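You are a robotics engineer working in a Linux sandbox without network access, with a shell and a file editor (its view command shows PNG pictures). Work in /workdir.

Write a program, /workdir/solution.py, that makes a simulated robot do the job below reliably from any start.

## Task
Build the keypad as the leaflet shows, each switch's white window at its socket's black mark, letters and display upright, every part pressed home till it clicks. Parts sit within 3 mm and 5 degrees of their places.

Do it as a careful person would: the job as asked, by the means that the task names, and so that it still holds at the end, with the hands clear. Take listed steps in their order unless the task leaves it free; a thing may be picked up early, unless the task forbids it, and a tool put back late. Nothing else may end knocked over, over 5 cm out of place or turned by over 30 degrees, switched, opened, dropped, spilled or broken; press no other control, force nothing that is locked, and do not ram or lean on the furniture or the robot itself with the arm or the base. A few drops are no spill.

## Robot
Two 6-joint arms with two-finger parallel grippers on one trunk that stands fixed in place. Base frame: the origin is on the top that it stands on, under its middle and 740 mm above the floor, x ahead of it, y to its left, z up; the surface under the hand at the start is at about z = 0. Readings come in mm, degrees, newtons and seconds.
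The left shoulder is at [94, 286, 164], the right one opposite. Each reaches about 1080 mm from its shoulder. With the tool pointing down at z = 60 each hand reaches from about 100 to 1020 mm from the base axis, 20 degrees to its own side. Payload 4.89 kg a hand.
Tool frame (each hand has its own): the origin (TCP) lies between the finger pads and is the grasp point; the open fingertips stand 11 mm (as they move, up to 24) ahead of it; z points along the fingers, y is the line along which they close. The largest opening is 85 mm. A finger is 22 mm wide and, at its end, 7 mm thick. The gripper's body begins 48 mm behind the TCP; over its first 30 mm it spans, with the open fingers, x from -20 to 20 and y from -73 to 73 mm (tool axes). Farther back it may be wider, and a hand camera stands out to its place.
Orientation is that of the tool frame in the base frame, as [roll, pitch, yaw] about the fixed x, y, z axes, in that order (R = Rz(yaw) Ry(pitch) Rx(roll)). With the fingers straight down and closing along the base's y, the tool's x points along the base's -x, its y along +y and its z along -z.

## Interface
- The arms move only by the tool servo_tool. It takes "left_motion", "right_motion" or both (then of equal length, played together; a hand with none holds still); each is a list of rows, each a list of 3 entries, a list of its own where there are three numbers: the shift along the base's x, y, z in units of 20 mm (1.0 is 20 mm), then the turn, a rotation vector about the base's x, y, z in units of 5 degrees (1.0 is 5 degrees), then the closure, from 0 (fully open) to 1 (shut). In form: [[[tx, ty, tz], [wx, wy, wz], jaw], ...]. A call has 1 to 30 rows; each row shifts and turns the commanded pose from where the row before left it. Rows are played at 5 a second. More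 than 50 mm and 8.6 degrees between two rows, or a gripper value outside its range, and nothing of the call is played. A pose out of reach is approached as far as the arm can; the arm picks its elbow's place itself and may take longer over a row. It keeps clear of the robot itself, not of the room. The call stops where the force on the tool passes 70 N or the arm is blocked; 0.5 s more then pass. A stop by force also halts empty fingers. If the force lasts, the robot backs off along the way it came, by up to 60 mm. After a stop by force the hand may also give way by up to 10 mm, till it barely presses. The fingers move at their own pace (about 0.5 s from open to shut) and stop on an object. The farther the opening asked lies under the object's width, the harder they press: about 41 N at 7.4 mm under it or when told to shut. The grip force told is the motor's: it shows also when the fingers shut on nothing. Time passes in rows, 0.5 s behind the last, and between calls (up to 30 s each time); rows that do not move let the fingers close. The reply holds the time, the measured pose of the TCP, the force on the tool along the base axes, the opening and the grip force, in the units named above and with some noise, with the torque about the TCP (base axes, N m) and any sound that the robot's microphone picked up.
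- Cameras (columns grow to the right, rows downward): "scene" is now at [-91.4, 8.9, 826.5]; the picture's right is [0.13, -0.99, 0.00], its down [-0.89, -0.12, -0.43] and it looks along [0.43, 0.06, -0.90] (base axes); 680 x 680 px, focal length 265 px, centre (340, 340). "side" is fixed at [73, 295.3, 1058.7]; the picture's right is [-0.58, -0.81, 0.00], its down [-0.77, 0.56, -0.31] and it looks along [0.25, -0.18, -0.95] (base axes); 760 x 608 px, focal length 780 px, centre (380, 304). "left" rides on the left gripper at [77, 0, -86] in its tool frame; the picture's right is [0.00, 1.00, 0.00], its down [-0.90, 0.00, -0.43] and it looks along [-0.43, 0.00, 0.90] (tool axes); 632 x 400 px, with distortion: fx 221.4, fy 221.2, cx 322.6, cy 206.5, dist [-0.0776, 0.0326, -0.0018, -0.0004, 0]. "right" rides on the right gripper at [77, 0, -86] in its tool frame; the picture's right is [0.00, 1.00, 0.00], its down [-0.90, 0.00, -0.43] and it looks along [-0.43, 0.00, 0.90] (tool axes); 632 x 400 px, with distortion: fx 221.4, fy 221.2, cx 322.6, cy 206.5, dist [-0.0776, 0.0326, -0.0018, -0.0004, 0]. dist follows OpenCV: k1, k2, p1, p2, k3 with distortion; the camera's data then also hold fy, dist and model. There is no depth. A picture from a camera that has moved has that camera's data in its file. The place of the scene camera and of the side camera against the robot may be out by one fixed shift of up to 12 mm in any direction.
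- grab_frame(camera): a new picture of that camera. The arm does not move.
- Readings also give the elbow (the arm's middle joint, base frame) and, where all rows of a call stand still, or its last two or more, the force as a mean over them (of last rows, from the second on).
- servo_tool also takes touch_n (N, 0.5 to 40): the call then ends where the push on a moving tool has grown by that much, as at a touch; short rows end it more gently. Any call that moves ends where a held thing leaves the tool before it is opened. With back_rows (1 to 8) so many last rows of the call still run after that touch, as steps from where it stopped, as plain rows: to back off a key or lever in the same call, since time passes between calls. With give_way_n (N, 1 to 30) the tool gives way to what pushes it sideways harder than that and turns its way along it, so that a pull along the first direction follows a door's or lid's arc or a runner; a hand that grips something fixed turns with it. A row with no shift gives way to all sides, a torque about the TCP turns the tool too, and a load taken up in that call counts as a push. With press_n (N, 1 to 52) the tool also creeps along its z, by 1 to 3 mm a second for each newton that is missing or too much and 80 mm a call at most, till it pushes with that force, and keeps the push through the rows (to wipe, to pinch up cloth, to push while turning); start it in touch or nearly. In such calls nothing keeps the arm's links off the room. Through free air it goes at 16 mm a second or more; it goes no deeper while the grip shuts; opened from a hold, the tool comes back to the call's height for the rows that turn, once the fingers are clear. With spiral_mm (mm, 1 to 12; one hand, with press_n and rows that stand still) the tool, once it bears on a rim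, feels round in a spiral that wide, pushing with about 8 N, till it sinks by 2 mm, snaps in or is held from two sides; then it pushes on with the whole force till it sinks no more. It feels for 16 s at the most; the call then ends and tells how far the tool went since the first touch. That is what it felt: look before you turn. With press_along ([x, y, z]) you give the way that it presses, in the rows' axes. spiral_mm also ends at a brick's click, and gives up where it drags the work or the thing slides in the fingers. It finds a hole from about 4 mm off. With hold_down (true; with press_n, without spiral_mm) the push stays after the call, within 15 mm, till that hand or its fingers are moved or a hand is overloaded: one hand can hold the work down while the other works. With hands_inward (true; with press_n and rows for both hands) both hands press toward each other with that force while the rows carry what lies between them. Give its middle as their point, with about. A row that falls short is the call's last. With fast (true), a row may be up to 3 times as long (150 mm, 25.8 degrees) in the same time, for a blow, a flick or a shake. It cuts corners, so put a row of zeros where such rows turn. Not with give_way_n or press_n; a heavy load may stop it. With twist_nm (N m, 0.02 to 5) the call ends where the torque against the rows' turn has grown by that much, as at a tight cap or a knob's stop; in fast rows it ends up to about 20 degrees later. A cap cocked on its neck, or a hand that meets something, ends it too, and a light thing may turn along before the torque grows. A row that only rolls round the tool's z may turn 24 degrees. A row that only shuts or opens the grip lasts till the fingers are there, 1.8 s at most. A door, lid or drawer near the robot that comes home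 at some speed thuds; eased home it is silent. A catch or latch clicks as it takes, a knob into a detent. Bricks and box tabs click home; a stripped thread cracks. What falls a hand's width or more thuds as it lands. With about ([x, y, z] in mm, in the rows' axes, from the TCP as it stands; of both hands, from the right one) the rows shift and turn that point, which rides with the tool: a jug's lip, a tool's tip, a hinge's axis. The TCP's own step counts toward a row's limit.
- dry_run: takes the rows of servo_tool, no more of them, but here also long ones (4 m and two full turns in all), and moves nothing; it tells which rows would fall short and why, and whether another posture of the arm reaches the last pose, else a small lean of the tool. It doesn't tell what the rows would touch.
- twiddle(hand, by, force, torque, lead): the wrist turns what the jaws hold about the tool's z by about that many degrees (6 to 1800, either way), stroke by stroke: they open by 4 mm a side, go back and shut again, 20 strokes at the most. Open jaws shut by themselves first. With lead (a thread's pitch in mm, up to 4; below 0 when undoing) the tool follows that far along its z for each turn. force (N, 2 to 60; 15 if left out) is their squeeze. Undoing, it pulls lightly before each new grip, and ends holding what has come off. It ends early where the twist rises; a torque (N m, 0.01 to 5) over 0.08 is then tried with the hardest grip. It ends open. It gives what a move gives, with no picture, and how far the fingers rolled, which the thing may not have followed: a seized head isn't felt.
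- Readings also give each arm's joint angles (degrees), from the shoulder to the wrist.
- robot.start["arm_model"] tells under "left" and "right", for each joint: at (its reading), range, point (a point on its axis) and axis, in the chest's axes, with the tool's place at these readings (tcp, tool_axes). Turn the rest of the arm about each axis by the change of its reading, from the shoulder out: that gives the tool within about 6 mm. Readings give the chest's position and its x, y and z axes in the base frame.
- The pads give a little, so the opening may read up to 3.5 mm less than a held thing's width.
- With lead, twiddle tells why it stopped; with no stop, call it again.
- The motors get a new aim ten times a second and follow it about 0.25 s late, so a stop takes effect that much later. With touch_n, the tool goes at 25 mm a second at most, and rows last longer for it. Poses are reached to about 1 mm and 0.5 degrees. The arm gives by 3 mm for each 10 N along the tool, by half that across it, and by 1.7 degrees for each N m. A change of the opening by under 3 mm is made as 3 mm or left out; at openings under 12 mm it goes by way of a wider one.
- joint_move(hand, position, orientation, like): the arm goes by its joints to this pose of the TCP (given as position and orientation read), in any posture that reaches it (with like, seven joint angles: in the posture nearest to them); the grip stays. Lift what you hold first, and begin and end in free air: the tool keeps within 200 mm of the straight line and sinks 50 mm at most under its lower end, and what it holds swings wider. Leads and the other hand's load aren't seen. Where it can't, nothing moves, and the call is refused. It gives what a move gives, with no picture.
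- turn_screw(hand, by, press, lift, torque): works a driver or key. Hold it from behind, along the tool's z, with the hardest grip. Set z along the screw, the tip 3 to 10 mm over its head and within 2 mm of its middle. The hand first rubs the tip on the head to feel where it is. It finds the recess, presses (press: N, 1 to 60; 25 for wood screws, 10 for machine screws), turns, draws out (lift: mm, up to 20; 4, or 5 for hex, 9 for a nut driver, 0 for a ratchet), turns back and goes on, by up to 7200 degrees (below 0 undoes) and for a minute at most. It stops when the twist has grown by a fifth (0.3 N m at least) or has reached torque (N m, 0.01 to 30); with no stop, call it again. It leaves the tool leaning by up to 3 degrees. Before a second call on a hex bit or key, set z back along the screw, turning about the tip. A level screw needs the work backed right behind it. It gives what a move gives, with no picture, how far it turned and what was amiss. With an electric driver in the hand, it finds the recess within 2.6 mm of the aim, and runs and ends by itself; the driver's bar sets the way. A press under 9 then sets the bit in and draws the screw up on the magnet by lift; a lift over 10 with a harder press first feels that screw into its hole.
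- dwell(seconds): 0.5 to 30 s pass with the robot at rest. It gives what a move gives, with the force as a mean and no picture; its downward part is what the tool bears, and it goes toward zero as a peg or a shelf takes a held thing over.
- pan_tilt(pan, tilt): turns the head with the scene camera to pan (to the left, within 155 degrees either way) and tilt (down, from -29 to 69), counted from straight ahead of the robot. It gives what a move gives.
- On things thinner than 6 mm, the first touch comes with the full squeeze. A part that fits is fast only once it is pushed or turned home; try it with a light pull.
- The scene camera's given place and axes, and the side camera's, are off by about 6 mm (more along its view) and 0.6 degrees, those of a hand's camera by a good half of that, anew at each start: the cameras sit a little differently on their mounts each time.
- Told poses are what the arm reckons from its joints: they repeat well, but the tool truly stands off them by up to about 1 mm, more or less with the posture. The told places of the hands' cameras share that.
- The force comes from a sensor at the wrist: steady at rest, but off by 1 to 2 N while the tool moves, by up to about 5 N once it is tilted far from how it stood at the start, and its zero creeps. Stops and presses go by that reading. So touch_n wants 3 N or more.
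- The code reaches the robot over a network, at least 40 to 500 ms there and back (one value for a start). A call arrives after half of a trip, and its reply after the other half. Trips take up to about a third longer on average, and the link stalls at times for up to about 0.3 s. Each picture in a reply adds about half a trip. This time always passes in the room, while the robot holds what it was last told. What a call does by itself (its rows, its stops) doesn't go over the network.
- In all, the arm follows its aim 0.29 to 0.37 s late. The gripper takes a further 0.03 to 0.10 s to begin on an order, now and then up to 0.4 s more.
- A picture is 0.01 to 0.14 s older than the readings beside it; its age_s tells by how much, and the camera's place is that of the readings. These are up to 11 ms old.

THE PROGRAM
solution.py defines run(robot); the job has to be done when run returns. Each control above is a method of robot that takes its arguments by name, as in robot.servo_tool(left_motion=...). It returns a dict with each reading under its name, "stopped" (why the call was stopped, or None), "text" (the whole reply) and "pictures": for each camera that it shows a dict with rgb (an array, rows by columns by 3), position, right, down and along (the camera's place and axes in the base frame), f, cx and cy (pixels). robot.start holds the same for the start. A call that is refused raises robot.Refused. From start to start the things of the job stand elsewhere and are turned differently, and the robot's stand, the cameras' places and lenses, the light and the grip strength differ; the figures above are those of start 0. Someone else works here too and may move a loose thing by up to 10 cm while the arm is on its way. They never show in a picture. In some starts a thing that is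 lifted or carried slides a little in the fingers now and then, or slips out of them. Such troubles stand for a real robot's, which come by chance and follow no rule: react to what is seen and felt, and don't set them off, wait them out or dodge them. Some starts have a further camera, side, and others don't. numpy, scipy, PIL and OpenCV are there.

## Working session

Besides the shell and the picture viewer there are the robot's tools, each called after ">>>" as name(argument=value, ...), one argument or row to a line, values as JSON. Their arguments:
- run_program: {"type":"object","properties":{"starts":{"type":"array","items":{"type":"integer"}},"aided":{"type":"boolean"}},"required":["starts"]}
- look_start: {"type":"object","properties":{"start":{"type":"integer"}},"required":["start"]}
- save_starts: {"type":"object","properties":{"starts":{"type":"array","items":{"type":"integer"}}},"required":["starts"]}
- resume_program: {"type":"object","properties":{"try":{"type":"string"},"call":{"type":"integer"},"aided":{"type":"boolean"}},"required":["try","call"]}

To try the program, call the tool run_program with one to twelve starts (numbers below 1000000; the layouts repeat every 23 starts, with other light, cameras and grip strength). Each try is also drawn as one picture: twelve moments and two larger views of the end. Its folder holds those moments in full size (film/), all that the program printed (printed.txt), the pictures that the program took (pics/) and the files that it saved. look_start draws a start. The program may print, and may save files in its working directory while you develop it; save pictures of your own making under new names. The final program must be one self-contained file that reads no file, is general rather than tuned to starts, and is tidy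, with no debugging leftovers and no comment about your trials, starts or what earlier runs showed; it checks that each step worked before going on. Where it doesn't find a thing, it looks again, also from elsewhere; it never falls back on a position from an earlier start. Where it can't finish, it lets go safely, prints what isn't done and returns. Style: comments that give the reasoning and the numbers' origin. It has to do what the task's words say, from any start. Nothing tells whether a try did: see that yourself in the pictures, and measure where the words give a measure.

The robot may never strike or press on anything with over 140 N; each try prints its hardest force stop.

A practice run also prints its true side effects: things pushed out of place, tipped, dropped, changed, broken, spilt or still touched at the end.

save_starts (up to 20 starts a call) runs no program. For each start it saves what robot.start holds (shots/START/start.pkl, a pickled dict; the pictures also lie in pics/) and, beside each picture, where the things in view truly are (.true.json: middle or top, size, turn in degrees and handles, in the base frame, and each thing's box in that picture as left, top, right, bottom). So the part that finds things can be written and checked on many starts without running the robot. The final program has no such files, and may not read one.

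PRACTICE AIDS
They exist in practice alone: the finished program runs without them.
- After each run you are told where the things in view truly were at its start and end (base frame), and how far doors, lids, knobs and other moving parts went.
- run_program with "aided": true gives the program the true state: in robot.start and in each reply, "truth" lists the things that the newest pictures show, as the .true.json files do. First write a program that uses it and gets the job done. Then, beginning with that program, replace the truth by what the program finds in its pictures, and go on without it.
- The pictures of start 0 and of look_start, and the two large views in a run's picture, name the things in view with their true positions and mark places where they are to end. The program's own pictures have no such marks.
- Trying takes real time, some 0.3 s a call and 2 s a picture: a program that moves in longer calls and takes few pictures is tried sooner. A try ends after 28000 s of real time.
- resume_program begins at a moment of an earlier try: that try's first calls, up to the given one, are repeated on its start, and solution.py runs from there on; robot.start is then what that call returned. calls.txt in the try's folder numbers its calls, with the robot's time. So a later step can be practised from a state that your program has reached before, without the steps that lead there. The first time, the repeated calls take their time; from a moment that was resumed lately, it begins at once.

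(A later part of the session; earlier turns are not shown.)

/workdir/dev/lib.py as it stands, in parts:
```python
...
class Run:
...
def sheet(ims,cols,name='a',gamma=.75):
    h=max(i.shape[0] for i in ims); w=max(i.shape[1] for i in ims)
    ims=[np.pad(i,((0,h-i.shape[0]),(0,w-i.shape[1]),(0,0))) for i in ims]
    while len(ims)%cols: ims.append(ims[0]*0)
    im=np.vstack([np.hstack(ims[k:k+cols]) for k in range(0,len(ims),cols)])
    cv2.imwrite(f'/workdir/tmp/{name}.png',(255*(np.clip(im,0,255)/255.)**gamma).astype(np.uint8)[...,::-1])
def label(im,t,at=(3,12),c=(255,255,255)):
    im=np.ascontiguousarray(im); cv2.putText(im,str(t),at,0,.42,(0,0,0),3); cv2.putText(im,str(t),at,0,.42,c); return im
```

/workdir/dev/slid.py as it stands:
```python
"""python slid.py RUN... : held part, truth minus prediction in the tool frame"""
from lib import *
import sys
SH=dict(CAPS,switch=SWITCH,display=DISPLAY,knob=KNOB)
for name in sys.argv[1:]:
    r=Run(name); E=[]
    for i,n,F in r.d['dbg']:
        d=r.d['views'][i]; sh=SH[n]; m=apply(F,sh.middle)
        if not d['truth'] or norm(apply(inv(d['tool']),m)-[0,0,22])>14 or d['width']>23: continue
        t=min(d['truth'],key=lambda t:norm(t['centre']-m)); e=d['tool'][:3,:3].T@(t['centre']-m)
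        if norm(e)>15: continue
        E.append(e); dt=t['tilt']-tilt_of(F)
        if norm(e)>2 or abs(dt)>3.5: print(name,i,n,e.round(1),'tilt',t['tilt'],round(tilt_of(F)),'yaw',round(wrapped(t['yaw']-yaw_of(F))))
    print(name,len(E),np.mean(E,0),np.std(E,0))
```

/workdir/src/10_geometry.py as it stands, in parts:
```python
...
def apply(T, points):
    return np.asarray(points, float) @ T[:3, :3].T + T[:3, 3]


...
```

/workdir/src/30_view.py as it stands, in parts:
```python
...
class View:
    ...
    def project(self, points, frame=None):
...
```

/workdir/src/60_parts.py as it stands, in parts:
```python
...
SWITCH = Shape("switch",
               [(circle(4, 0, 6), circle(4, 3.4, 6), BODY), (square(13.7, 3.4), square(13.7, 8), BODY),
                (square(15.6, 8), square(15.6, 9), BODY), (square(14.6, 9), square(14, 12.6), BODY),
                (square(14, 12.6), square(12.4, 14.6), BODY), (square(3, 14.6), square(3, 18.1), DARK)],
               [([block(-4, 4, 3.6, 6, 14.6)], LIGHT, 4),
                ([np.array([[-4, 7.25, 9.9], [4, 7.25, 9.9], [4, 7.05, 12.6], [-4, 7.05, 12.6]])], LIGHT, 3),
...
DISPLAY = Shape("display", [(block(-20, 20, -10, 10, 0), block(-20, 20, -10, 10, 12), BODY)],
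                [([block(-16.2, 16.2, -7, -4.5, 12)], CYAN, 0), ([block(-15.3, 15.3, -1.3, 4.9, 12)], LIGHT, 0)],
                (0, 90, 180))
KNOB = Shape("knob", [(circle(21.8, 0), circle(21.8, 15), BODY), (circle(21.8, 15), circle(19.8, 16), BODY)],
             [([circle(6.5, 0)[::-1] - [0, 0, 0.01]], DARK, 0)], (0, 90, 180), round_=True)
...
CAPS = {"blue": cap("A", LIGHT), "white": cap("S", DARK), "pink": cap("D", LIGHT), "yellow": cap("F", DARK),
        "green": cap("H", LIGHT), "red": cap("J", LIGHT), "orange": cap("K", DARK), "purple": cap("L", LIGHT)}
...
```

>>> run_program(
  starts=[70,71,73,78,79,82,83,80],
  aided=true,
)

```text
start 70: the program ran to its end; ended at 2995 s after 1614 calls; force stops 0; side effects: none; picture: runs/020_start70/film.png
truly, at the start (base frame, mm): keypad case middle [345.0, 14.0, 18.0], turned 93.0 degrees; key switch middle [348.0, 219.0, 9.0], turned 39.0 degrees; key switch middle [178.0, 390.0, 9.0], turned 155.0 degrees; key switch middle [433.0, 413.0, 9.0], turned -160.0 degrees; key switch middle [268.0, 207.0, 9.0], turned -49.0 degrees; key switch middle [199.0, 301.0, 9.0], turned 103.0 degrees; key switch middle [415.0, 219.0, 9.0], turned 149.0 degrees; key switch middle [196.0, 227.0, 9.0], turned 102.0 degrees; key switch middle [366.0, 410.0, 8.0], turned -66.0 degrees; score display middle [440.0, -9.0, 6.0], turned 70.0 degrees; tall keycap middle [309.0, -284.0, 6.0], turned -165.0 degrees; tall keycap middle [287.0, -229.0, 6.0], turned -147.0 degrees; tall keycap middle [359.0, -264.0, 6.0], turned 67.0 degrees; tall keycap middle [258.0, -6.0, 6.0], turned 111.0 degrees; tall keycap middle [466.0, -103.0, 6.0], turned 91.0 degrees; tall keycap middle [400.0, -370.0, 6.0],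 turned 6.0 degrees
truly, at the end (base frame, mm): keypad case middle [345.0, 14.0, 18.0], turned 93.0 degrees; key switch middle [368.0, -66.0, 23.0], turned 93.0 degrees; key switch middle [367.0, -47.0, 23.0], turned 93.0 degrees; key switch middle [366.0, -28.0, 23.0], turned 92.0 degrees; key switch middle [365.0, -9.0, 23.0], turned 93.0 degrees; key switch middle [363.0, 39.0, 23.0], turned 93.0 degrees; key switch middle [362.0, 58.0, 23.0], turned 93.0 degrees; key switch middle [361.0, 77.0, 23.0], turned 93.0 degrees; key switch middle [360.0, 96.0, 24.0], turned 3.0 degrees; score display middle [440.0, -9.0, 6.0], turned 70.0 degrees; tall keycap middle [309.0, -284.0, 6.0], turned -165.0 degrees; tall keycap middle [287.0, -229.0, 6.0], turned -147.0 degrees; tall keycap middle [359.0, -264.0, 6.0], turned 67.0 degrees; tall keycap middle [258.0, -6.0, 6.0], turned 111.0 degrees; tall keycap middle [466.0, -103.0, 6.0], turned 91.0 degrees; tall keycap middle [400.0, -370.0, 6.0], turned 6.0 degrees
the red switch: the left arm did not get there (stopped in row 1 (left hand): the held thing left the tool; the commanded pose is now the measured one)
the yellow switch: it does not go into its place
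the yellow switch: it slipped out of the fingers
the pink switch: it is no longer where it was
the pink switch: it is no longer where it was
the pink switch: it did not click
Stopped: the pink switch was not found.
Not fitted: the pink switch, the display, the blue cap, the white cap, the pink cap, the yellow cap, the green cap, the red cap, the orange cap, the purple cap, the left knob, the right knob.

start 71: the program ran to its end; ended at 1001 s after 602 calls; force stops 0; side effects: none; picture: runs/020_start71/film.png
truly, at the start (base frame, mm): keypad case middle [338.0, 50.0, 18.0], turned -90.0 degrees; key switch middle [461.0, 183.0, 9.0], turned -66.0 degrees; key switch middle [306.0, 346.0, 15.0], turned -97.0 degrees; key switch middle [390.0, 420.0, 8.0], turned 139.0 degrees; key switch middle [206.0, 82.0, 9.0], turned 131.0 degrees; key switch middle [163.0, 355.0, 9.0], turned -137.0 degrees; key switch middle [472.0, 229.0, 9.0], turned -126.0 degrees; key switch middle [166.0, 255.0, 9.0], turned 179.0 degrees; key switch middle [377.0, 203.0, 9.0], turned -135.0 degrees; score display middle [455.0, -256.0, 6.0], turned 133.0 degrees; tall keycap middle [471.0, -55.0, 6.0], turned 16.0 degrees; tall keycap middle [437.0, -177.0, 6.0], turned -47.0 degrees; tall keycap middle [474.0, 4.0, 6.0], turned 4.0 degrees; tall keycap middle [399.0, -299.0, 6.0], turned 147.0 degrees; tall keycap middle [209.0, -409.0, 6.0], turned -68.0 degrees; tall keycap middle [345.0, -385.0, 6.0], turned 146.0 degrees
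truly, at the end (base frame, mm): keypad case middle [336.0, 53.0, 18.0], turned -89.0 degrees; key switch middle [317.0, 134.0, 23.0], turned -89.0 degrees; key switch middle [317.0, 115.0, 23.0], turned -89.0 degrees; key switch middle [317.0, 96.0, 23.0], turned -90.0 degrees; key switch middle [317.0, 77.0, 23.0], turned -90.0 degrees; key switch middle [318.0, 29.0, 23.0], turned -90.0 degrees; key switch middle [318.0, 10.0, 23.0], turned -90.0 degrees; key switch middle [318.0, -9.0, 23.0], turned -89.0 degrees; key switch middle [318.0, -28.0, 23.0], turned -89.0 degrees; score display middle [361.0, 53.0, 29.0], turned -90.0 degrees; tall keycap middle [471.0, -55.0, 6.0], turned 16.0 degrees; tall keycap middle [437.0, -177.0, 6.0], turned -47.0 degrees; tall keycap middle [474.0, 4.0, 6.0], turned 4.0 degrees; tall keycap middle [399.0, -299.0, 6.0], turned 147.0 degrees; tall keycap middle [209.0, -409.0, 6.0], turned -68.0 degrees; tall keycap middle [345.0, -385.0, 6.0], turned 146.0 degrees
the display: it does not go into its place
the display: the arm has no way there
the display: the arm has no way there
the display: the arm has no way there
Stopped: the display could not be set down.
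Not fitted: the display, the blue cap, the white cap, the pink cap, the yellow cap, the green cap, the red cap, the orange cap, the purple cap, the left knob, the right knob.

start 73: the program ran to its end; ended at 2235 s after 1333 calls; force stops 0; side effects: none; picture: runs/020_start73/film.png
truly, at the start (base frame, mm): keypad case middle [284.0, 169.0, 18.0], turned 10.0 degrees; key switch middle [377.0, 333.0, 9.0], turned -167.0 degrees; key switch middle [248.0, 388.0, 15.0], turned -90.0 degrees; key switch middle [289.0, 478.0, 9.0], turned 142.0 degrees; key switch middle [396.0, 264.0, 9.0], turned -6.0 degrees; key switch middle [201.0, 328.0, 9.0], turned 63.0 degrees; key switch middle [393.0, 369.0, 9.0], turned -142.0 degrees; key switch middle [184.0, 365.0, 9.0], turned -173.0 degrees; key switch middle [409.0, 431.0, 9.0], turned 48.0 degrees; score display middle [236.0, -216.0, 6.0], turned -6.0 degrees; tall keycap middle [390.0, -267.0, 6.0], turned 21.0 degrees; tall keycap middle [213.0, 12.0, 6.0], turned 175.0 degrees; tall keycap middle [79.0, 28.0, 6.0], turned 132.0 degrees; tall keycap middle [265.0, 34.0, 6.0], turned -68.0 degrees; tall keycap middle [427.0, -102.0, 6.0], turned 63.0 degrees; tall keycap middle [242.0, -58.0, 6.0], turned 79.0 degrees
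truly, at the end (base frame, mm): keypad case middle [284.0, 169.0, 18.0], turned 10.0 degrees; key switch middle [207.0, 136.0, 23.0], turned 10.0 degrees; key switch middle [226.0, 140.0, 23.0], turned 10.0 degrees; key switch middle [245.0, 143.0, 23.0], turned 10.0 degrees; key switch middle [263.0, 146.0, 23.0], turned 9.0 degrees; key switch middle [311.0, 154.0, 23.0], turned 10.0 degrees; key switch middle [330.0, 157.0, 23.0], turned 10.0 degrees; key switch middle [348.0, 160.0, 23.0], turned 10.0 degrees; key switch middle [367.0, 164.0, 23.0], turned 10.0 degrees; score display middle [280.0, 192.0, 28.0], turned 10.0 degrees; tall keycap middle [207.0, 136.0, 34.0], turned 10.0 degrees; tall keycap middle [226.0, 140.0, 34.0], turned 10.0 degrees; tall keycap middle [245.0, 143.0, 34.0], turned 10.0 degrees; tall keycap middle [263.0, 146.0, 34.0], turned 9.0 degrees; tall keycap middle [311.0, 154.0, 34.0], turned 10.0 degrees; tall keycap middle [330.0, 157.0, 34.0], turned 10.0 degrees
the red switch: it slipped out of the fingers
the purple switch: the fingers did not close on it squarely
The keypad is built; every part clicked home.

start 78: the program ran to its end; ended at 1873 s after 1071 calls; force stops 0; side effects: none; picture: runs/020_start78/film.png
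truly, at the start (base frame, mm): keypad case middle [297.0, 94.0, 18.0], turned -58.0 degrees; key switch middle [502.0, 288.0, 9.0], turned -124.0 degrees; key switch middle [206.0, 335.0, 15.0], turned -77.0 degrees; key switch middle [440.0, 392.0, 9.0], turned 136.0 degrees; key switch middle [222.0, 267.0, 15.0], turned -77.0 degrees; key switch middle [275.0, 454.0, 9.0], turned 91.0 degrees; key switch middle [388.0, 253.0, 9.0], turned 132.0 degrees; key switch middle [154.0, 336.0, 8.0], turned 163.0 degrees; key switch middle [435.0, 480.0, 9.0], turned -38.0 degrees; score display middle [566.0, -244.0, 6.0], turned -43.0 degrees; tall keycap middle [369.0, -311.0, 6.0], turned 66.0 degrees; tall keycap middle [448.0, 14.0, 6.0], turned -122.0 degrees; tall keycap middle [163.0, -219.0, 6.0], turned 130.0 degrees; tall keycap middle [252.0, -83.0, 6.0], turned 161.0 degrees; tall keycap middle [404.0, -121.0, 6.0], turned -130.0 degrees; tall keycap middle [216.0, -236.0, 6.0], turned -86.0 degrees
truly, at the end (base frame, mm): keypad case middle [296.0, 95.0, 18.0], turned -58.0 degrees; key switch middle [237.0, 154.0, 23.0], turned -58.0 degrees; key switch middle [247.0, 138.0, 23.0], turned -58.0 degrees; key switch middle [267.0, 106.0, 23.0], turned -58.0 degrees; key switch middle [292.0, 65.0, 23.0], turned -58.0 degrees; key switch middle [302.0, 49.0, 23.0], turned -58.0 degrees; key switch middle [312.0, 33.0, 23.0], turned -58.0 degrees; key switch middle [322.0, 16.0, 23.0], turned -59.0 degrees; score display middle [316.0, 108.0, 28.0], turned -59.0 degrees; tall keycap middle [237.0, 154.0, 34.0], turned -58.0 degrees; tall keycap middle [247.0, 138.0, 34.0], turned -58.0 degrees; tall keycap middle [257.0, 122.0, 34.0], turned -58.0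 degrees; tall keycap middle [267.0, 106.0, 34.0], turned -58.0 degrees; tall keycap middle [292.0, 65.0, 34.0], turned -58.0 degrees; tall keycap middle [302.0, 49.0, 34.0], turned -58.0 degrees; tall keycap middle [312.0, 33.0, 34.0], turned -58.0 degrees
The keypad is built; every part clicked home.

start 79: the program ran to its end; ended at 1652 s after 780 calls; force stops 0; side effects: none; picture: runs/020_start79/film.png
truly, at the start (base frame, mm): keypad case middle [141.0, 21.0, 18.0], turned 93.0 degrees; key switch middle [311.0, 125.0, 9.0], turned -13.0 degrees; key switch middle [228.0, 280.0, 15.0], turned -107.0 degrees; key switch middle [358.0, 348.0, 8.0], turned -154.0 degrees; key switch middle [334.0, 34.0, 9.0], turned -59.0 degrees; key switch middle [239.0, 314.0, 15.0], turned -107.0 degrees; key switch middle [495.0, 212.0, 9.0], turned 115.0 degrees; key switch middle [218.0, 247.0, 15.0], turned -107.0 degrees; key switch middle [392.0, 286.0, 9.0], turned 17.0 degrees; score display middle [511.0, -366.0, 6.0], turned 114.0 degrees; tall keycap middle [387.0, -196.0, 6.0], turned -56.0 degrees; tall keycap middle [336.0, -237.0, 6.0], turned 161.0 degrees; tall keycap middle [531.0, -298.0, 6.0], turned 15.0 degrees; tall keycap middle [447.0, 33.0, 6.0], turned 39.0 degrees; tall keycap middle [370.0, -139.0, 6.0], turned -85.0 degrees; tall keycap middle [424.0, -128.0, 6.0], turned -139.0 degrees
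truly, at the end (base frame, mm): keypad case middle [141.0, 21.0, 18.0], turned 93.0 degrees; key switch middle [164.0, -59.0, 23.0], turned 93.0 degrees; key switch middle [163.0, -40.0, 23.0], turned 93.0 degrees; key switch middle [126.0, -57.0, 30.0], turned 139.0 degrees; key switch middle [334.0, 34.0, 9.0], turned -59.0 degrees; key switch middle [239.0, 314.0, 15.0], turned -107.0 degrees; key switch middle [495.0, 212.0, 9.0], turned 115.0 degrees; key switch middle [218.0, 247.0, 15.0], turned -107.0 degrees; key switch middle [392.0, 286.0, 9.0], turned 17.0 degrees; score display middle [511.0, -366.0, 6.0], turned 114.0 degrees; tall keycap middle [387.0, -196.0, 6.0], turned -56.0 degrees; tall keycap middle [336.0, -237.0, 6.0], turned 161.0 degrees; tall keycap middle [531.0, -298.0, 6.0], turned 15.0 degrees; tall keycap middle [447.0, 33.0, 6.0], turned 39.0 degrees; tall keycap middle [370.0, -139.0, 6.0], turned -85.0 degrees; tall keycap middle [424.0, -128.0, 6.0], turned -139.0 degrees
the green switch: the left arm did not get there (stopped in row 5 (left hand): the held thing left the tool; the commanded pose is now the measured one)
Stopped: the green switch was not found.
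Not fitted: the green switch, the blue switch, the purple switch, the orange switch, the teal switch, the pink switch, the display, the blue cap, the white cap, the pink cap, the yellow cap, the green cap, the red cap, the orange cap, the purple cap, the left knob, the right knob.

start 82: the program ran to its end; ended at 1798 s after 837 calls; force stops 0; side effects: none; picture: runs/020_start82/film.png
truly, at the start (base frame, mm): keypad case middle [362.0, 49.0, 18.0], turned -96.0 degrees; key switch middle [442.0, 324.0, 15.0], turned -98.0 degrees; key switch middle [368.0, 256.0, 9.0], turned 83.0 degrees; key switch middle [440.0, 451.0, 8.0], turned -172.0 degrees; key switch middle [235.0, 355.0, 9.0], turned -167.0 degrees; key switch middle [261.0, 500.0, 9.0], turned 124.0 degrees; key switch middle [238.0, 160.0, 9.0], turned 130.0 degrees; key switch middle [179.0, 159.0, 9.0], turned 137.0 degrees; key switch middle [250.0, 260.0, 9.0], turned 31.0 degrees; score display middle [447.0, -120.0, 6.0], turned -113.0 degrees; tall keycap middle [441.0, -198.0, 6.0], turned -11.0 degrees; tall keycap middle [344.0, -146.0, 6.0], turned 15.0 degrees; tall keycap middle [189.0, 8.0, 6.0], turned -18.0 degrees; tall keycap middle [222.0, -202.0, 6.0], turned -160.0 degrees; tall keycap middle [167.0, -64.0, 6.0], turned 2.0 degrees; tall keycap middle [405.0, -382.0, 6.0], turned 44.0 degrees
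truly, at the end (base frame, mm): keypad case middle [362.0, 49.0, 18.0], turned -97.0 degrees; key switch middle [352.0, 132.0, 23.0], turned -97.0 degrees; key switch middle [350.0, 113.0, 23.0], turned -97.0 degrees; key switch middle [440.0, 451.0, 8.0], turned -172.0 degrees; key switch middle [235.0, 355.0, 9.0], turned -167.0 degrees; key switch middle [261.0, 500.0, 9.0], turned 124.0 degrees; key switch middle [238.0, 160.0, 9.0], turned 130.0 degrees; key switch middle [179.0, 159.0, 9.0], turned 137.0 degrees; key switch middle [250.0, 260.0, 9.0], turned 31.0 degrees; score display middle [447.0, -120.0, 6.0], turned -113.0 degrees; tall keycap middle [441.0, -198.0, 6.0], turned -11.0 degrees; tall keycap middle [344.0, -146.0, 6.0], turned 15.0 degrees; tall keycap middle [189.0, 8.0, 6.0], turned -18.0 degrees; tall keycap middle [222.0, -202.0, 6.0], turned -160.0 degrees; tall keycap middle [167.0, -64.0, 6.0], turned 2.0 degrees; tall keycap middle [405.0, -382.0, 6.0], turned 44.0 degrees
the yellow switch: it slipped out of the fingers
Stopped: the yellow switch was not found.
Not fitted: the yellow switch, the green switch, the blue switch, the purple switch, the orange switch, the teal switch, the pink switch, the display, the blue cap, the white cap, the pink cap, the yellow cap, the green cap, the red cap, the orange cap, the purple cap, the left knob, the right knob.

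start 83: the program ran to its end; ended at 1942 s after 963 calls; force stops 0; side effects: none; picture: runs/020_start83/film.png
truly, at the start (base frame, mm): keypad case middle [334.0, 105.0, 18.0], turned -177.0 degrees; key switch middle [560.0, 325.0, 8.0], turned 81.0 degrees; key switch middle [299.0, 482.0, 9.0], turned 94.0 degrees; key switch middle [267.0, 349.0, 9.0], turned 4.0 degrees; key switch middle [188.0, 196.0, 9.0], turned -164.0 degrees; key switch middle [292.0, 412.0, 9.0], turned 72.0 degrees; key switch middle [476.0, 273.0, 15.0], turned -99.0 degrees; key switch middle [349.0, 260.0, 15.0], turned -120.0 degrees; key switch middle [344.0, 384.0, 9.0], turned 10.0 degrees; score display middle [317.0, 19.0, 6.0], turned -20.0 degrees; tall keycap middle [501.0, -160.0, 6.0], turned 167.0 degrees; tall keycap middle [452.0, -305.0, 6.0], turned -153.0 degrees; tall keycap middle [176.0, 149.0, 6.0], turned 134.0 degrees; tall keycap middle [269.0, -120.0, 6.0], turned -3.0 degrees; tall keycap middle [127.0, -138.0, 6.0], turned -120.0 degrees; tall keycap middle [232.0, -71.0, 6.0], turned -143.0 degrees
truly, at the end (base frame, mm): keypad case middle [334.0, 105.0, 18.0], turned -177.0 degrees; key switch middle [414.0, 128.0, 23.0], turned -177.0 degrees; key switch middle [395.0, 127.0, 23.0], turned -177.0 degrees; key switch middle [376.0, 126.0, 23.0], turned -177.0 degrees; key switch middle [357.0, 125.0, 23.0], turned -177.0 degrees; key switch middle [309.0, 123.0, 23.0], turned -177.0 degrees; key switch middle [290.0, 122.0, 23.0], turned -177.0 degrees; key switch middle [271.0, 121.0, 23.0], turned -177.0 degrees; key switch middle [252.0, 120.0, 23.0], turned -177.0 degrees; score display middle [335.0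, 81.0, 28.0], turned -178.0 degrees; tall keycap middle [414.0, 128.0, 34.0], turned -177.0 degrees; tall keycap middle [395.0, 127.0, 34.0], turned -177.0 degrees; tall keycap middle [376.0, 126.0, 34.0], turned -177.0 degrees; tall keycap middle [357.0, 125.0, 34.0], turned -177.0 degrees; tall keycap middle [309.0, 123.0, 34.0], turned -177.0 degrees; tall keycap middle [290.0, 122.0, 34.0], turned -177.0 degrees
The keypad is built; every part clicked home.

start 80: the program ran to its end; ended at 1521 s after 899 calls; force stops 0; side effects: none; picture: runs/020_start80/film.png
truly, at the start (base frame, mm): keypad case middle [273.0, -14.0, 18.0], turned -167.0 degrees; key switch middle [496.0, 30.0, 9.0], turned 64.0 degrees; key switch middle [228.0, 347.0, 9.0], turned 1.0 degrees; key switch middle [515.0, 244.0, 9.0], turned -126.0 degrees; key switch middle [169.0, 105.0, 15.0], turned -114.0 degrees; key switch middle [328.0, 355.0, 9.0], turned 17.0 degrees; key switch middle [388.0, 180.0, 9.0], turned -49.0 degrees; key switch middle [183.0, 137.0, 15.0], turned -114.0 degrees; key switch middle [327.0, 209.0, 15.0], turned -84.0 degrees; score display middle [365.0, -341.0, 6.0], turned -40.0 degrees; tall keycap middle [419.0, -391.0, 6.0], turned -118.0 degrees; tall keycap middle [309.0, -128.0, 6.0], turned 134.0 degrees; tall keycap middle [441.0, -210.0, 6.0], turned -88.0 degrees; tall keycap middle [150.0, -364.0, 6.0], turned 42.0 degrees; tall keycap middle [374.0, -240.0, 6.0], turned -159.0 degrees; tall keycap middle [424.0, -323.0, 6.0], turned 94.0 degrees
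truly, at the end (base frame, mm): keypad case middle [274.0, -15.0, 18.0], turned -167.0 degrees; key switch middle [349.0, 21.0, 23.0], turned -167.0 degrees; key switch middle [330.0, 17.0, 24.0], turned -167.0 degrees; key switch middle [515.0, 244.0, 9.0], turned -126.0 degrees; key switch middle [169.0, 105.0, 15.0], turned -114.0 degrees; key switch middle [328.0, 355.0, 9.0], turned 17.0 degrees; key switch middle [388.0, 180.0, 9.0], turned -49.0 degrees; key switch middle [183.0, 137.0, 15.0], turned -114.0 degrees; key switch middle [327.0, 209.0, 15.0], turned -84.0 degrees; score display middle [365.0, -341.0, 6.0], turned -40.0 degrees; tall keycap middle [419.0, -391.0, 6.0], turned -118.0 degrees; tall keycap middle [309.0, -128.0, 6.0], turned 134.0 degrees; tall keycap middle [441.0, -210.0, 6.0], turned -88.0 degrees; tall keycap middle [150.0, -364.0, 6.0], turned 42.0 degrees; tall keycap middle [374.0, -240.0, 6.0], turned -159.0 degrees; tall keycap middle [424.0, -323.0, 6.0], turned 94.0 degrees
the yellow switch: it slipped out of the fingers
Stopped: the yellow switch was not found.
Not fitted: the yellow switch, the green switch, the blue switch, the purple switch, the orange switch, the teal switch, the pink switch, the display, the blue cap, the white cap, the pink cap, the yellow cap, the green cap, the red cap, the orange cap, the purple cap, the left knob, the right knob.
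```

```bash
cd /workdir/dev; head -12 ../tmp/mem.txt | cut -c1-120; python sumlog.py 020; python slid.py 020_start{70,71,73,78,79,80,82,83}
```

```text
09:56:19
Mem:            3987         367        3472          13         381        3620
  RSS %CPU CMD
13364  0.2 /process_api --firecracker-init --addr 0.0.0.0:2024 --max-ws-buffer-size 32768 --block-lo
 4984  0.0 bash /dev/fd/3
09:57:19
Mem:            3987        1183        2591          13         446        2803
  RSS %CPU CMD
## 020_start70 real 2662.6 cpu 481.87 dry 2 tries 010900011111300010 pics 311
    red switch (5p) ! 134 ['heard: thud', 'stopped in row 1 (left hand): the held thing le | stop: stopped in row 1 (left hand): the held thing left the tool; the  | SETBACK the left arm did not get there (stopped in row 1 (left hand): 
    red switch (15p) T34 | T32
    yellow switch (6p) stage>0.0
    yellow switch (7p) hold [-2.8  0.5  0.  un 0.07 | SETBACK it does not go into its place
    yellow switch (6p) T31 | stage>0.0
    yellow switch (5p) ! 406 ['stopped in row 4 (left hand): the held thing left the tool; th | stop: stopped in row 4 (left hand): the held thing left the tool; the  | SETBACK it slipped out of the fingers
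    yellow switch (14p) T76 | T76 | stage>0.0 | hold [-0.5  0.1  0.  un 0.26
    purple switch (7p) gone white [ 93.2 334.7   9. ]
    pink switch (3p) T145 | stage>145.37 | SETBACK it is no longer where it was
    pink switch (5p) T36 | T34 | T38 | stage>38.24 | SETBACK it is no longer where it was
    pink switch (8p) T34 | T33 | T37 | stage>37.72
    pink switch (9p) T32 | T36 | T37 | RESULT2 0 | SETBACK it did not click
    pink switch (157p) no route left [-145.  380.  330.    0.   90.   -0.] [  95.  667.  263. | no route right [  87.  722.  298.  -15.   92. -173.] [128. 268. 158.   | no route left [  87.  721.  299.  -15.   92. -173.] [128. 268. 158.  3 | no route left [  88.  676.  186.  -13.   97. -153.] [ 88. 269. 158.  3 | no route left [  88.  676.  186.  -13.   97. -153.] [105. 289. 158.  3 | no route left [  88.  676.  186.  -
## 020_start71 real 920.48 cpu 81.92 dry 3 tries 11011011219 pics 103
    green switch (6p) T32 | stage>0.0
    green switch (7p) hold [-0.2 -0.2 -0.  un 0.21
    purple switch (6p) stage>0.0
    pink switch (7p) RESULT2 1
    display (6p) hold [ 2.2 -0.6  0.  un 0.07 | SETBACK it does not go into its place | no route right [ 44. 543.  74.   0.  90. 134.] [ 55. 481.  70.   0.  9 | no route right [ 44. 543.  74.   0.  90. 134.] [ 55. 480.  70.   0.  9 | no route right [ 44. 543.  74.   0.  90. 134.] [ 57. 505.  70.   0.  9 | no route right [ 44. 543.  74.   0.  90. 134.] [ 57. 505.  70.   0.  9 | no route right [ 44. 543.  74.   0.  
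## 020_start73 real 2077.5 cpu 235.33 dry 1 tries 00201011000011012111011111111 pics 238
    red switch (5p) ! 126 ['stopped in row 3 (left hand): the held thing left the tool; th | stop: stopped in row 3 (left hand): the held thing left the tool; the  | SETBACK it slipped out of the fingers
    red switch (13p) T33 | stage>0.0
    yellow switch (6p) stage>0.0
    green switch (6p) stage>0.0
    purple switch (7p) stage>0.0
    purple switch (8p) gone purple [ 200.  -125.     9.1] | T31 | stage>0.0
    purple switch (3p) ! 535 ['stopped in row 2 (right hand): the held thing left the tool; t | stop: stopped in row 2 (right hand): the held thing left the tool; the | SETBACK the fingers did not close on it squarely
    purple switch (11p) gone purple [ 200.5 -124.5    9.1] | gone purple [286.5 -70.8   9. ] | T33 | stage>0.0
    teal switch (6p) stage>0.0
    pink cap (8p) T79 | stage>0.0
    pink cap (7p) after [-5.4  0.6  0. ] [ 0.   0.  -1.6] un 0.24
    yellow cap (7p) hold [ 1.  -0.4 -0.  un 0.22
    left knob (7p) RESULT2 1
    right knob (10p) T89 | T78
## 020_start78 real 1732.17 cpu 158.77 dry 8 tries 11210110011114111101112 pics 189
    purple switch (6p) stage>0.0
    teal switch (6p) T77 | stage>77.94 | hold [-0.9  0.3  0.  un 0.25
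    teal switch (6p) T77 | stage>0.0 | gone white [321.4 245.8   9. ]
    yellow cap (7p) hold [-2.1  0.5  0.  un 0.31
    orange cap (6p) stage>0.0
## 020_start79 real 1372.12 cpu 208.97 dry 0 tries 11000 pics 183
    green switch (6p) T33 | stage>33.56 | hold [-1.5 -0.2  0.  un 0.34 | hold [ 4.6 -1.7  0.  un 0.05
    green switch (5p) ! 256 ['stopped in row 5 (left hand): the held thing left the tool; th | stop: stopped in row 5 (left hand): the held thing left the tool; the  | SETBACK the left arm did not get there (stopped in row 5 (left hand): 
    green switch (129p) gone white [64.6 -9.9  9. ] | gone white [195.1 299.1   9. ] | gone white [ 63.9 -10.6   9. ] | no route left [126. 623. 111.  40. 131. -38.] [-106.  247.  158.   26. | gone orange [495.3 213.9   9. ] | gone white [ 64.1 -10.3   9. ] | STOPPED the green switch was not found
## 020_start80 real 1335.17 cpu 200.18 dry 3 tries 190 pics 233
    yellow switch (6p) ! 238 ['stopped in row 3 (right hand): the held thing left the tool; t | stop: stopped in row 3 (right hand): the held thing left the tool; the | SETBACK it slipped out of the fingers
    yellow switch (191p) no route left [-64. 478. 186.   4.  76.  75.] [126. 621. 111.  40. 131 | STOPPED the yellow switch was not found
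## 020_start82 real 1465.74 cpu 216.13 dry 5 tries 120 pics 193
    yellow switch (6p) hold [-0.6 -3.7  0.  un 0.15 | hold [-0.9 -2.9  0.  un 0.21 | ! 182 ['stopped in row 2 (left hand): the held thing left the tool; th | stop: stopped in row 2 (left hand): the held thing left the tool; the  | SETBACK it slipped out of the fingers
    yellow switch (151p) no route left [-145.  379.  330.   -0.   90.    1.] [  94.  781.  186. | STOPPED the yellow switch was not found
## 020_start83 real 1686.86 cpu 139.64 dry 0 tries 011110111111111111111 pics 176
    red switch (6p) T30 | stage>0.0
    blue switch (7p) hold [ 2.4 -0.1  0.  un 0.12
    purple switch (6p) stage>0.0
    purple switch (7p) hold [ 0.   0.1 -0.  un 0.23
    right knob (9p) T81
020_start70 58 switch [-0.9 -0.1  0.1] tilt 10 0 yaw 0
020_start70 59 switch [-1.1  0.  -0.2] tilt 11 0 yaw 0
020_start70 60 switch [-0.6 -0.1  0.1] tilt 11 0 yaw 0
020_start70 61 switch [-1.1 -0.2  0.3] tilt 13 0 yaw 0
020_start70 67 switch [-1.8  0.5  1. ] tilt 2 0 yaw 0
020_start70 142 switch [-1.1  0.3  1. ] tilt 144 38 yaw -96
020_start70 143 switch [-1.   0.3  1.1] tilt 144 38 yaw -96
020_start70 144 switch [-1.3  0.1  0.6] tilt 144 38 yaw -96
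020_start70 150 switch [-0.7  0.7  0.3] tilt 144 37 yaw -90
020_start70 151 switch [-0.5  0.3  0.1] tilt 143 37 yaw -89
020_start70 152 switch [-0.8  0.8  0.5] tilt 179 0 yaw -90
020_start70 43 [-0.48  0.31  0.24] [0.58 0.5  0.5 ]
020_start71 93 switch [-0.7 -0.1  0.1] tilt 10 0 yaw 0
020_start71 94 switch [-0.6  0.8 -0.3] tilt 11 0 yaw 0
020_start71 95 switch [-0.7 -0.   0.3] tilt 11 0 yaw 0
020_start71 33 [-0.09  0.06  0.24] [0.58 0.34 0.31]
020_start73 32 switch [-1.1 -0.2  0.1] tilt 9 0 yaw 0
020_start73 70 [-0.59 -0.12  0.21] [0.52 0.43 0.38]
020_start78 58 [-0.47 -0.07  0.18] [0.55 0.32 0.27]
020_start79 48 switch [0.4 0.2 3.4] tilt 6 34 yaw 0
020_start79 11 [-0.26 -0.03  0.54] [0.3  0.38 0.94]
020_start80 39 switch [-0.9  0.3  0.1] tilt 10 0 yaw 0
020_start80 40 switch [-0.9  0.1  0.3] tilt 10 0 yaw 0
020_start80 41 switch [-0.7  1.1 -0. ] tilt 10 0 yaw 0
020_start80 6 [-0.63  0.16  0.14] [0.24 0.49 0.1 ]
020_start82 39 switch [-0.5 -0.7  0.1] tilt 10 0 yaw 0
020_start82 40 switch [-0.7 -0.6  0.5] tilt 11 0 yaw 0
020_start82 41 switch [-0.8 -0.6 -0.1] tilt 11 0 yaw 0
020_start82 6 [-0.16 -0.25  0.22] [0.63 0.41 0.22]
020_start83 51 [-0.13 -0.11  0.23] [0.39 0.43 0.28]
```

```bash
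cd /workdir/dev; cat > crops.py <<'E'
"""python crops.py R RUN:i,j,k ... : crops round the spot between the fingers / the tracked part"""
from lib import *
import sys
R=int(sys.argv[1]); ims=[]; SH=dict(CAPS,switch=SWITCH,display=DISPLAY,knob=KNOB); cols=0
for a in sys.argv[2:]:
    name,idx=a.split(':'); r=Run(name); D={i:(n,F) for i,n,F in r.d['dbg']}; cols=max(cols,len(idx.split(',')))
    for i in map(int,idx.split(',')):
        v=r[i]; m=apply(D[i][1],SH[D[i][0]].middle) if i in D else apply(v.tool,(0,0,22))
        c=v.project(m).astype(int); im=cv2.resize(np.pad(v.rgb,((R,R),(R,R),(0,0)))[c[1]:c[1]+2*R,c[0]:c[0]+2*R],(300,300),interpolation=cv2.INTER_CUBIC)
        t=min(v.truth,key=lambda t:norm(t['centre']-m)) if v.truth else {}
        ims.append(label(im,f"{name[-2:]}:{i} w{v.width:.1f} t{t.get('tilt')} z{t.get('centre',[0]*3)[2]}"))
sheet(ims,min(max(cols,4),5),gamma=.6)
E
python crops.py 30 020_start80:38,39,40,41 020_start82:38,39,40,41 020_start70:57,58,59,60 020_start71:92,93,94,95; for s in 80 82; do sed -n '/== the yellow switch/,/SETBACK/p' ../runs/020_start$s/log.txt | grep -v " pic" | cut -c1-130; done
```

```text
== the yellow switch t 238.4
  seen yellow switch [228.2 347.6  -0.4] yaw 1.34 tilt 1.36 un 0.05 lead 0.68 size 15.78
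  grasp right [  68.  774.   34.    0.   90. -114.] width 15.6 rest None
  pre [ 0.8 -0.1  0. ] [0.  0.  1.7] un 0.08
  at [-0.3  0.1  0.9] [0.3 0.  0.1] [-0.1 -0.4  0. ]
  width 13.4 37.5 [-0.1  0.   1.4]
  hold [ 0.4 -0.   0. ] [ 0. -0. -0.] un 0.03
  hold [0.3 0.  0. ] [-0. -0. -0.] un 0.02
  hold [-0.2 -0.9  0. ] [-0. -0.  0.] un 0.04
   case 0.58 -0.2 0.1 0.01 share 0.98
  touch [-0.2  0.3  6.4] [-0.   0.1  0.2] [ 0.1 -0.3 -0.1]
  tried [0. 0.] [ 0.1 -0.4] h 6.38
  touch [ 0.  -0.2  6.6] [-0.   0.1  0.2] [-0.8 -0.8  0.3]
  tried [-0.6  0.2] [-0.6  0.4] h 6.58
  touch [-0.   0.2  5.5] [-0.   0.1 -0.3] [-0.8 -0.3 -0.1]
  tried [0.8 0.2] [0.8 0. ] h 5.48
  touch [ 0.  -0.7  6.4] [ 0.  -0.   0.2] [-0.3 -0.5  0.4]
  tried [-1.2 -0.2] [-1.   0.5] h 6.38
  touch [-0.2  0.1  6.8] [-0.   0.1  0.2] [ 0.1 -0.3  0.6]
  tried [-1.2 -0.6] [-1.  -0.7] h 6.78
  touch [-0.   0.3  4.4] [-0.   0.1  0.2] [-0.6 -0.4  0.1]
    push [0. 0. 0.] [-1.2 -1.6  5. ] 13.1 0
    push [0. 0. 0.] [-2.2 -2.5 10.4] 13.1 0
  tried [1.6 0. ] [ 1.5 -0.3] h 4.38
  touch [-0.4 -0.4  3.7] [-0.   0.1 -0.3] [ 0.1 -0.9  0.6]
    push [ 0.  -0.2  0. ] [-1.1 -0.9  5.1] 13.1 0
    push [ 0.  -0.2  0. ] [-2.4 -2.  10.6] 13.1 0
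  tried [0.6 0.8] [1.  1.1] h 3.78
  touch [-0.1  0.1  6.8] [-0.   0.   0.2] [-0.4 -0.7  0.8]
  tried [-2.2  0. ] [-2.1 -0.2] h 6.78
  touch [-0.2  0.   5.9] [-0.   0.1  0.2] [-0.3 -0.5  0.1]
  tried [ 0.4 -1. ] [ 0.6 -1.1] h 5.88
  touch [-0.7  0.4  6. ] [0.1 0.  0.2] [-0.4 -0.3  0.4]
  tried [0.  0.8] [0.6 0.2] h 5.98
  touch [0.8 0.  6.2] [ 0.3 -0.2  0.2] [ 0.3 -0.7  0.1]
  tried [2.4 0.4] [1.6 0.5] h 6.18
      ! 238 ['stopped in row 3 (right hand): the held thing left the tool; the commanded pose is now the measured one']
    stop: stopped in row 3 (right hand): the held thing left the tool; the commanded pose is now the measured one []
  touch [0.2 0.6 8. ] [ 0.3 -0.2  0.3] [-0.2 -1.2  2.4]
  tried [-0.2  1.2] [-0.5  0.6] h 7.98
SETBACK it slipped out of the fingers
== the yellow switch t 423.2
    dry run: 20 right hand would fall short: row 20 (row 20: the arm would meet the robot's body; short by 6.0 mm and 1.0 degrees;
  seen yellow cap [ 150.  -363.7   -0.2] yaw 41.9 tilt 2.24 un 0.04 lead 0.35 size 19.12
  seen yellow knob [ 283.3 -188.9   -0.9] yaw 1.25 tilt 0.65 un 0.17 lead 0.54 size 24.18
  seen yellow knob [ 299.  -320.7   -0.4] yaw 3.95 tilt 4.01 un 0.13 lead 0.16 size 24.22
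  seen yellow knob [ 298.9 -320.8   -0.7] yaw 5.42 tilt 3.49 un 0.13 lead 0.36 size 24.22
    dry run: 10 right hand would fall short: row 10 (row 10: the arm would meet the robot's body; short by 12.0 mm and 2.0 degrees
    dry run: 16 right hand would fall short: row 16 (row 16: the arm would meet the robot's body; short by 9.0 mm and 2.0 degrees;
  seen yellow cap [ 150.3 -363.7   -0.2] yaw 41.12 tilt 1.76 un 0.02 lead 0.32 size 19.31
  seen yellow knob [ 283.3 -188.2   -0. ] yaw -1.55 tilt 0.66 un 0.15 lead 0.33 size 24.35
  seen yellow knob [ 299.1 -320.5   -0.4] yaw 1.42 tilt 1.76 un 0.15 lead 0.29 size 24.18
    no route left [-64. 478. 186.   4.  76.  75.] [126. 621. 111.  40. 131. -38.] [130.6  47.6]
  seen yellow cap [ 150.  -363.7   -0.4] yaw 41.53 tilt 2.74 un 0.03 lead 0.51 size 19.61
  seen yellow knob [ 299.6 -320.6   -0.2] yaw 5.89 tilt 1.24 un 0.02 lead 1.16 size 24.24
  seen yellow knob [ 283.2 -188.4   -0.1] yaw -3.4 tilt 0.94 un 0.14 lead 0.35 size 24.31
STOPPED the yellow switch was not found
real 1335.17 cpu 200.18
== the yellow switch t 253.4
  seen yellow switch [368.  256.8  -0.4] yaw 82.52 tilt 2.32 un 0.05 lead 1.34 size 16.7
  grasp left [  5. 321.  34.  -0.  90.  88.] width 15.6 rest None
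  pre [ 0.3 -0.9  0. ] [0.  0.  0.4] un 0.06
  at [ 0.1 -0.1  0.8] [-0.1  0.   0.2] [-0.3  0.5  0.6]
  width 13.6 44.6 [-1.   0.6  2.4]
  hold [-0.6 -3.7  0. ] [-0. -0. -0.] un 0.15
  hold [-0.9 -2.9  0. ] [-0. -0. -0.] un 0.21
  hold [-0.2  1.  -0. ] [-0. -0.  0.] un 0.03
   case -0.4 0.31 -0.01 0.04 share 0.99
  touch [0.2 0.2 3.6] [ 0.1 -0.  -0.3] [-0.8  0.7  1.3]
    push [ 0.1  0.  -0.1] [-0.9  0.7  5.5] 13.6 0
    push [ 0.2  0.  -0.1] [-2.4  1.6 10.9] 13.6 0
  tried [0. 0.] [ 0.2 -0.2] h 3.55
      ! 182 ['stopped in row 2 (left hand): the held thing left the tool; the commanded pose is now the measured one']
    stop: stopped in row 2 (left hand): the held thing left the tool; the commanded pose is now the measured one []
      ! 186 ['heard: snap']
  touch [-0.4 -0.3  5.9] [-0.3 -0.2  0.3] [-0.1  0.6  1.6]
  tried [-0.8  0. ] [-1.1  0.4] h 5.95
SETBACK it slipped out of the fingers
== the yellow switch t 329.2
  seen yellow cap [ 221.4 -202.6   -0.4] yaw -159.43 tilt 0.69 un 0.03 lead 2.5 size 19.78
  seen yellow knob [ 515.3 -214.7    0.2] yaw 0.45 tilt 0.66 un 0.06 lead 1.85 size 24.12
    dry run: 9 right hand would fall short: row 5, 6, 7, 8 (row 5: the arm would meet the robot's body; short by 3.0 mm and 8.0 de
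  seen yellow knob [ 125.  -285.    -0.3] yaw -2.48 tilt 0.54 un 0.03 lead 0.72 size 22.73
  seen yellow cap [ 221.1 -202.6   -0.6] yaw -160.09 tilt 0.65 un 0.03 lead 2.62 size 19.45
    dry run: 9 right hand would fall short: row 5, 6, 7, 8 (row 5: the arm would meet the robot's body; short by 3.0 mm and 8.0 de
  seen yellow knob [ 124.8 -285.3   -0.5] yaw -3.38 tilt 0.25 un 0.04 lead 0.46 size 22.76
  seen yellow knob [ 515.9 -215.6   -0.4] yaw 0.02 tilt 0.07 un 0.09 lead 1.03 size 24.15
    no route left [-145.  379.  330.   -0.   90.    1.] [  94.  781.  186.   -4.  104. -107.] [234.9  10.2]
  seen yellow cap [ 221.3 -202.7   -0.5] yaw -159.72 tilt 0.77 un 0.06 lead 1.14 size 19.63
    dry run: 9 right hand would fall short: row 4, 5 (row 4: the arm would meet the robot's body; short by 3.0 mm and 8.0 degrees;
  seen yellow knob [ 125.2 -285.6   -0.5] yaw 0.4 tilt 2.0 un 0.04 lead 0.23 size 22.98
  seen yellow knob [ 125.1 -285.3   -0.3] yaw -1.6 tilt 2.09 un 0.06 lead 0.2 size 22.89
    dry run: 10 right hand would fall short: row 9, 10 (row 9: the arm would meet the robot's body; short by 3.0 mm and 7.0 degree
    dry run: 9 right hand would fall short: row 8, 9 (row 8: the arm would meet the robot's body; short by 3.0 mm and 7.0 degrees;
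  seen yellow knob [ 124.8 -285.2   -0.2] yaw 1.55 tilt 1.23 un 0.05 lead 0.26 size 22.88
  seen yellow knob [ 515.7 -215.3   -0.2] yaw 5.12 tilt 1.17 un 0.1 lead 0.72 size 24.15
STOPPED the yellow switch was not found
real 1465.74 cpu 216.13
```

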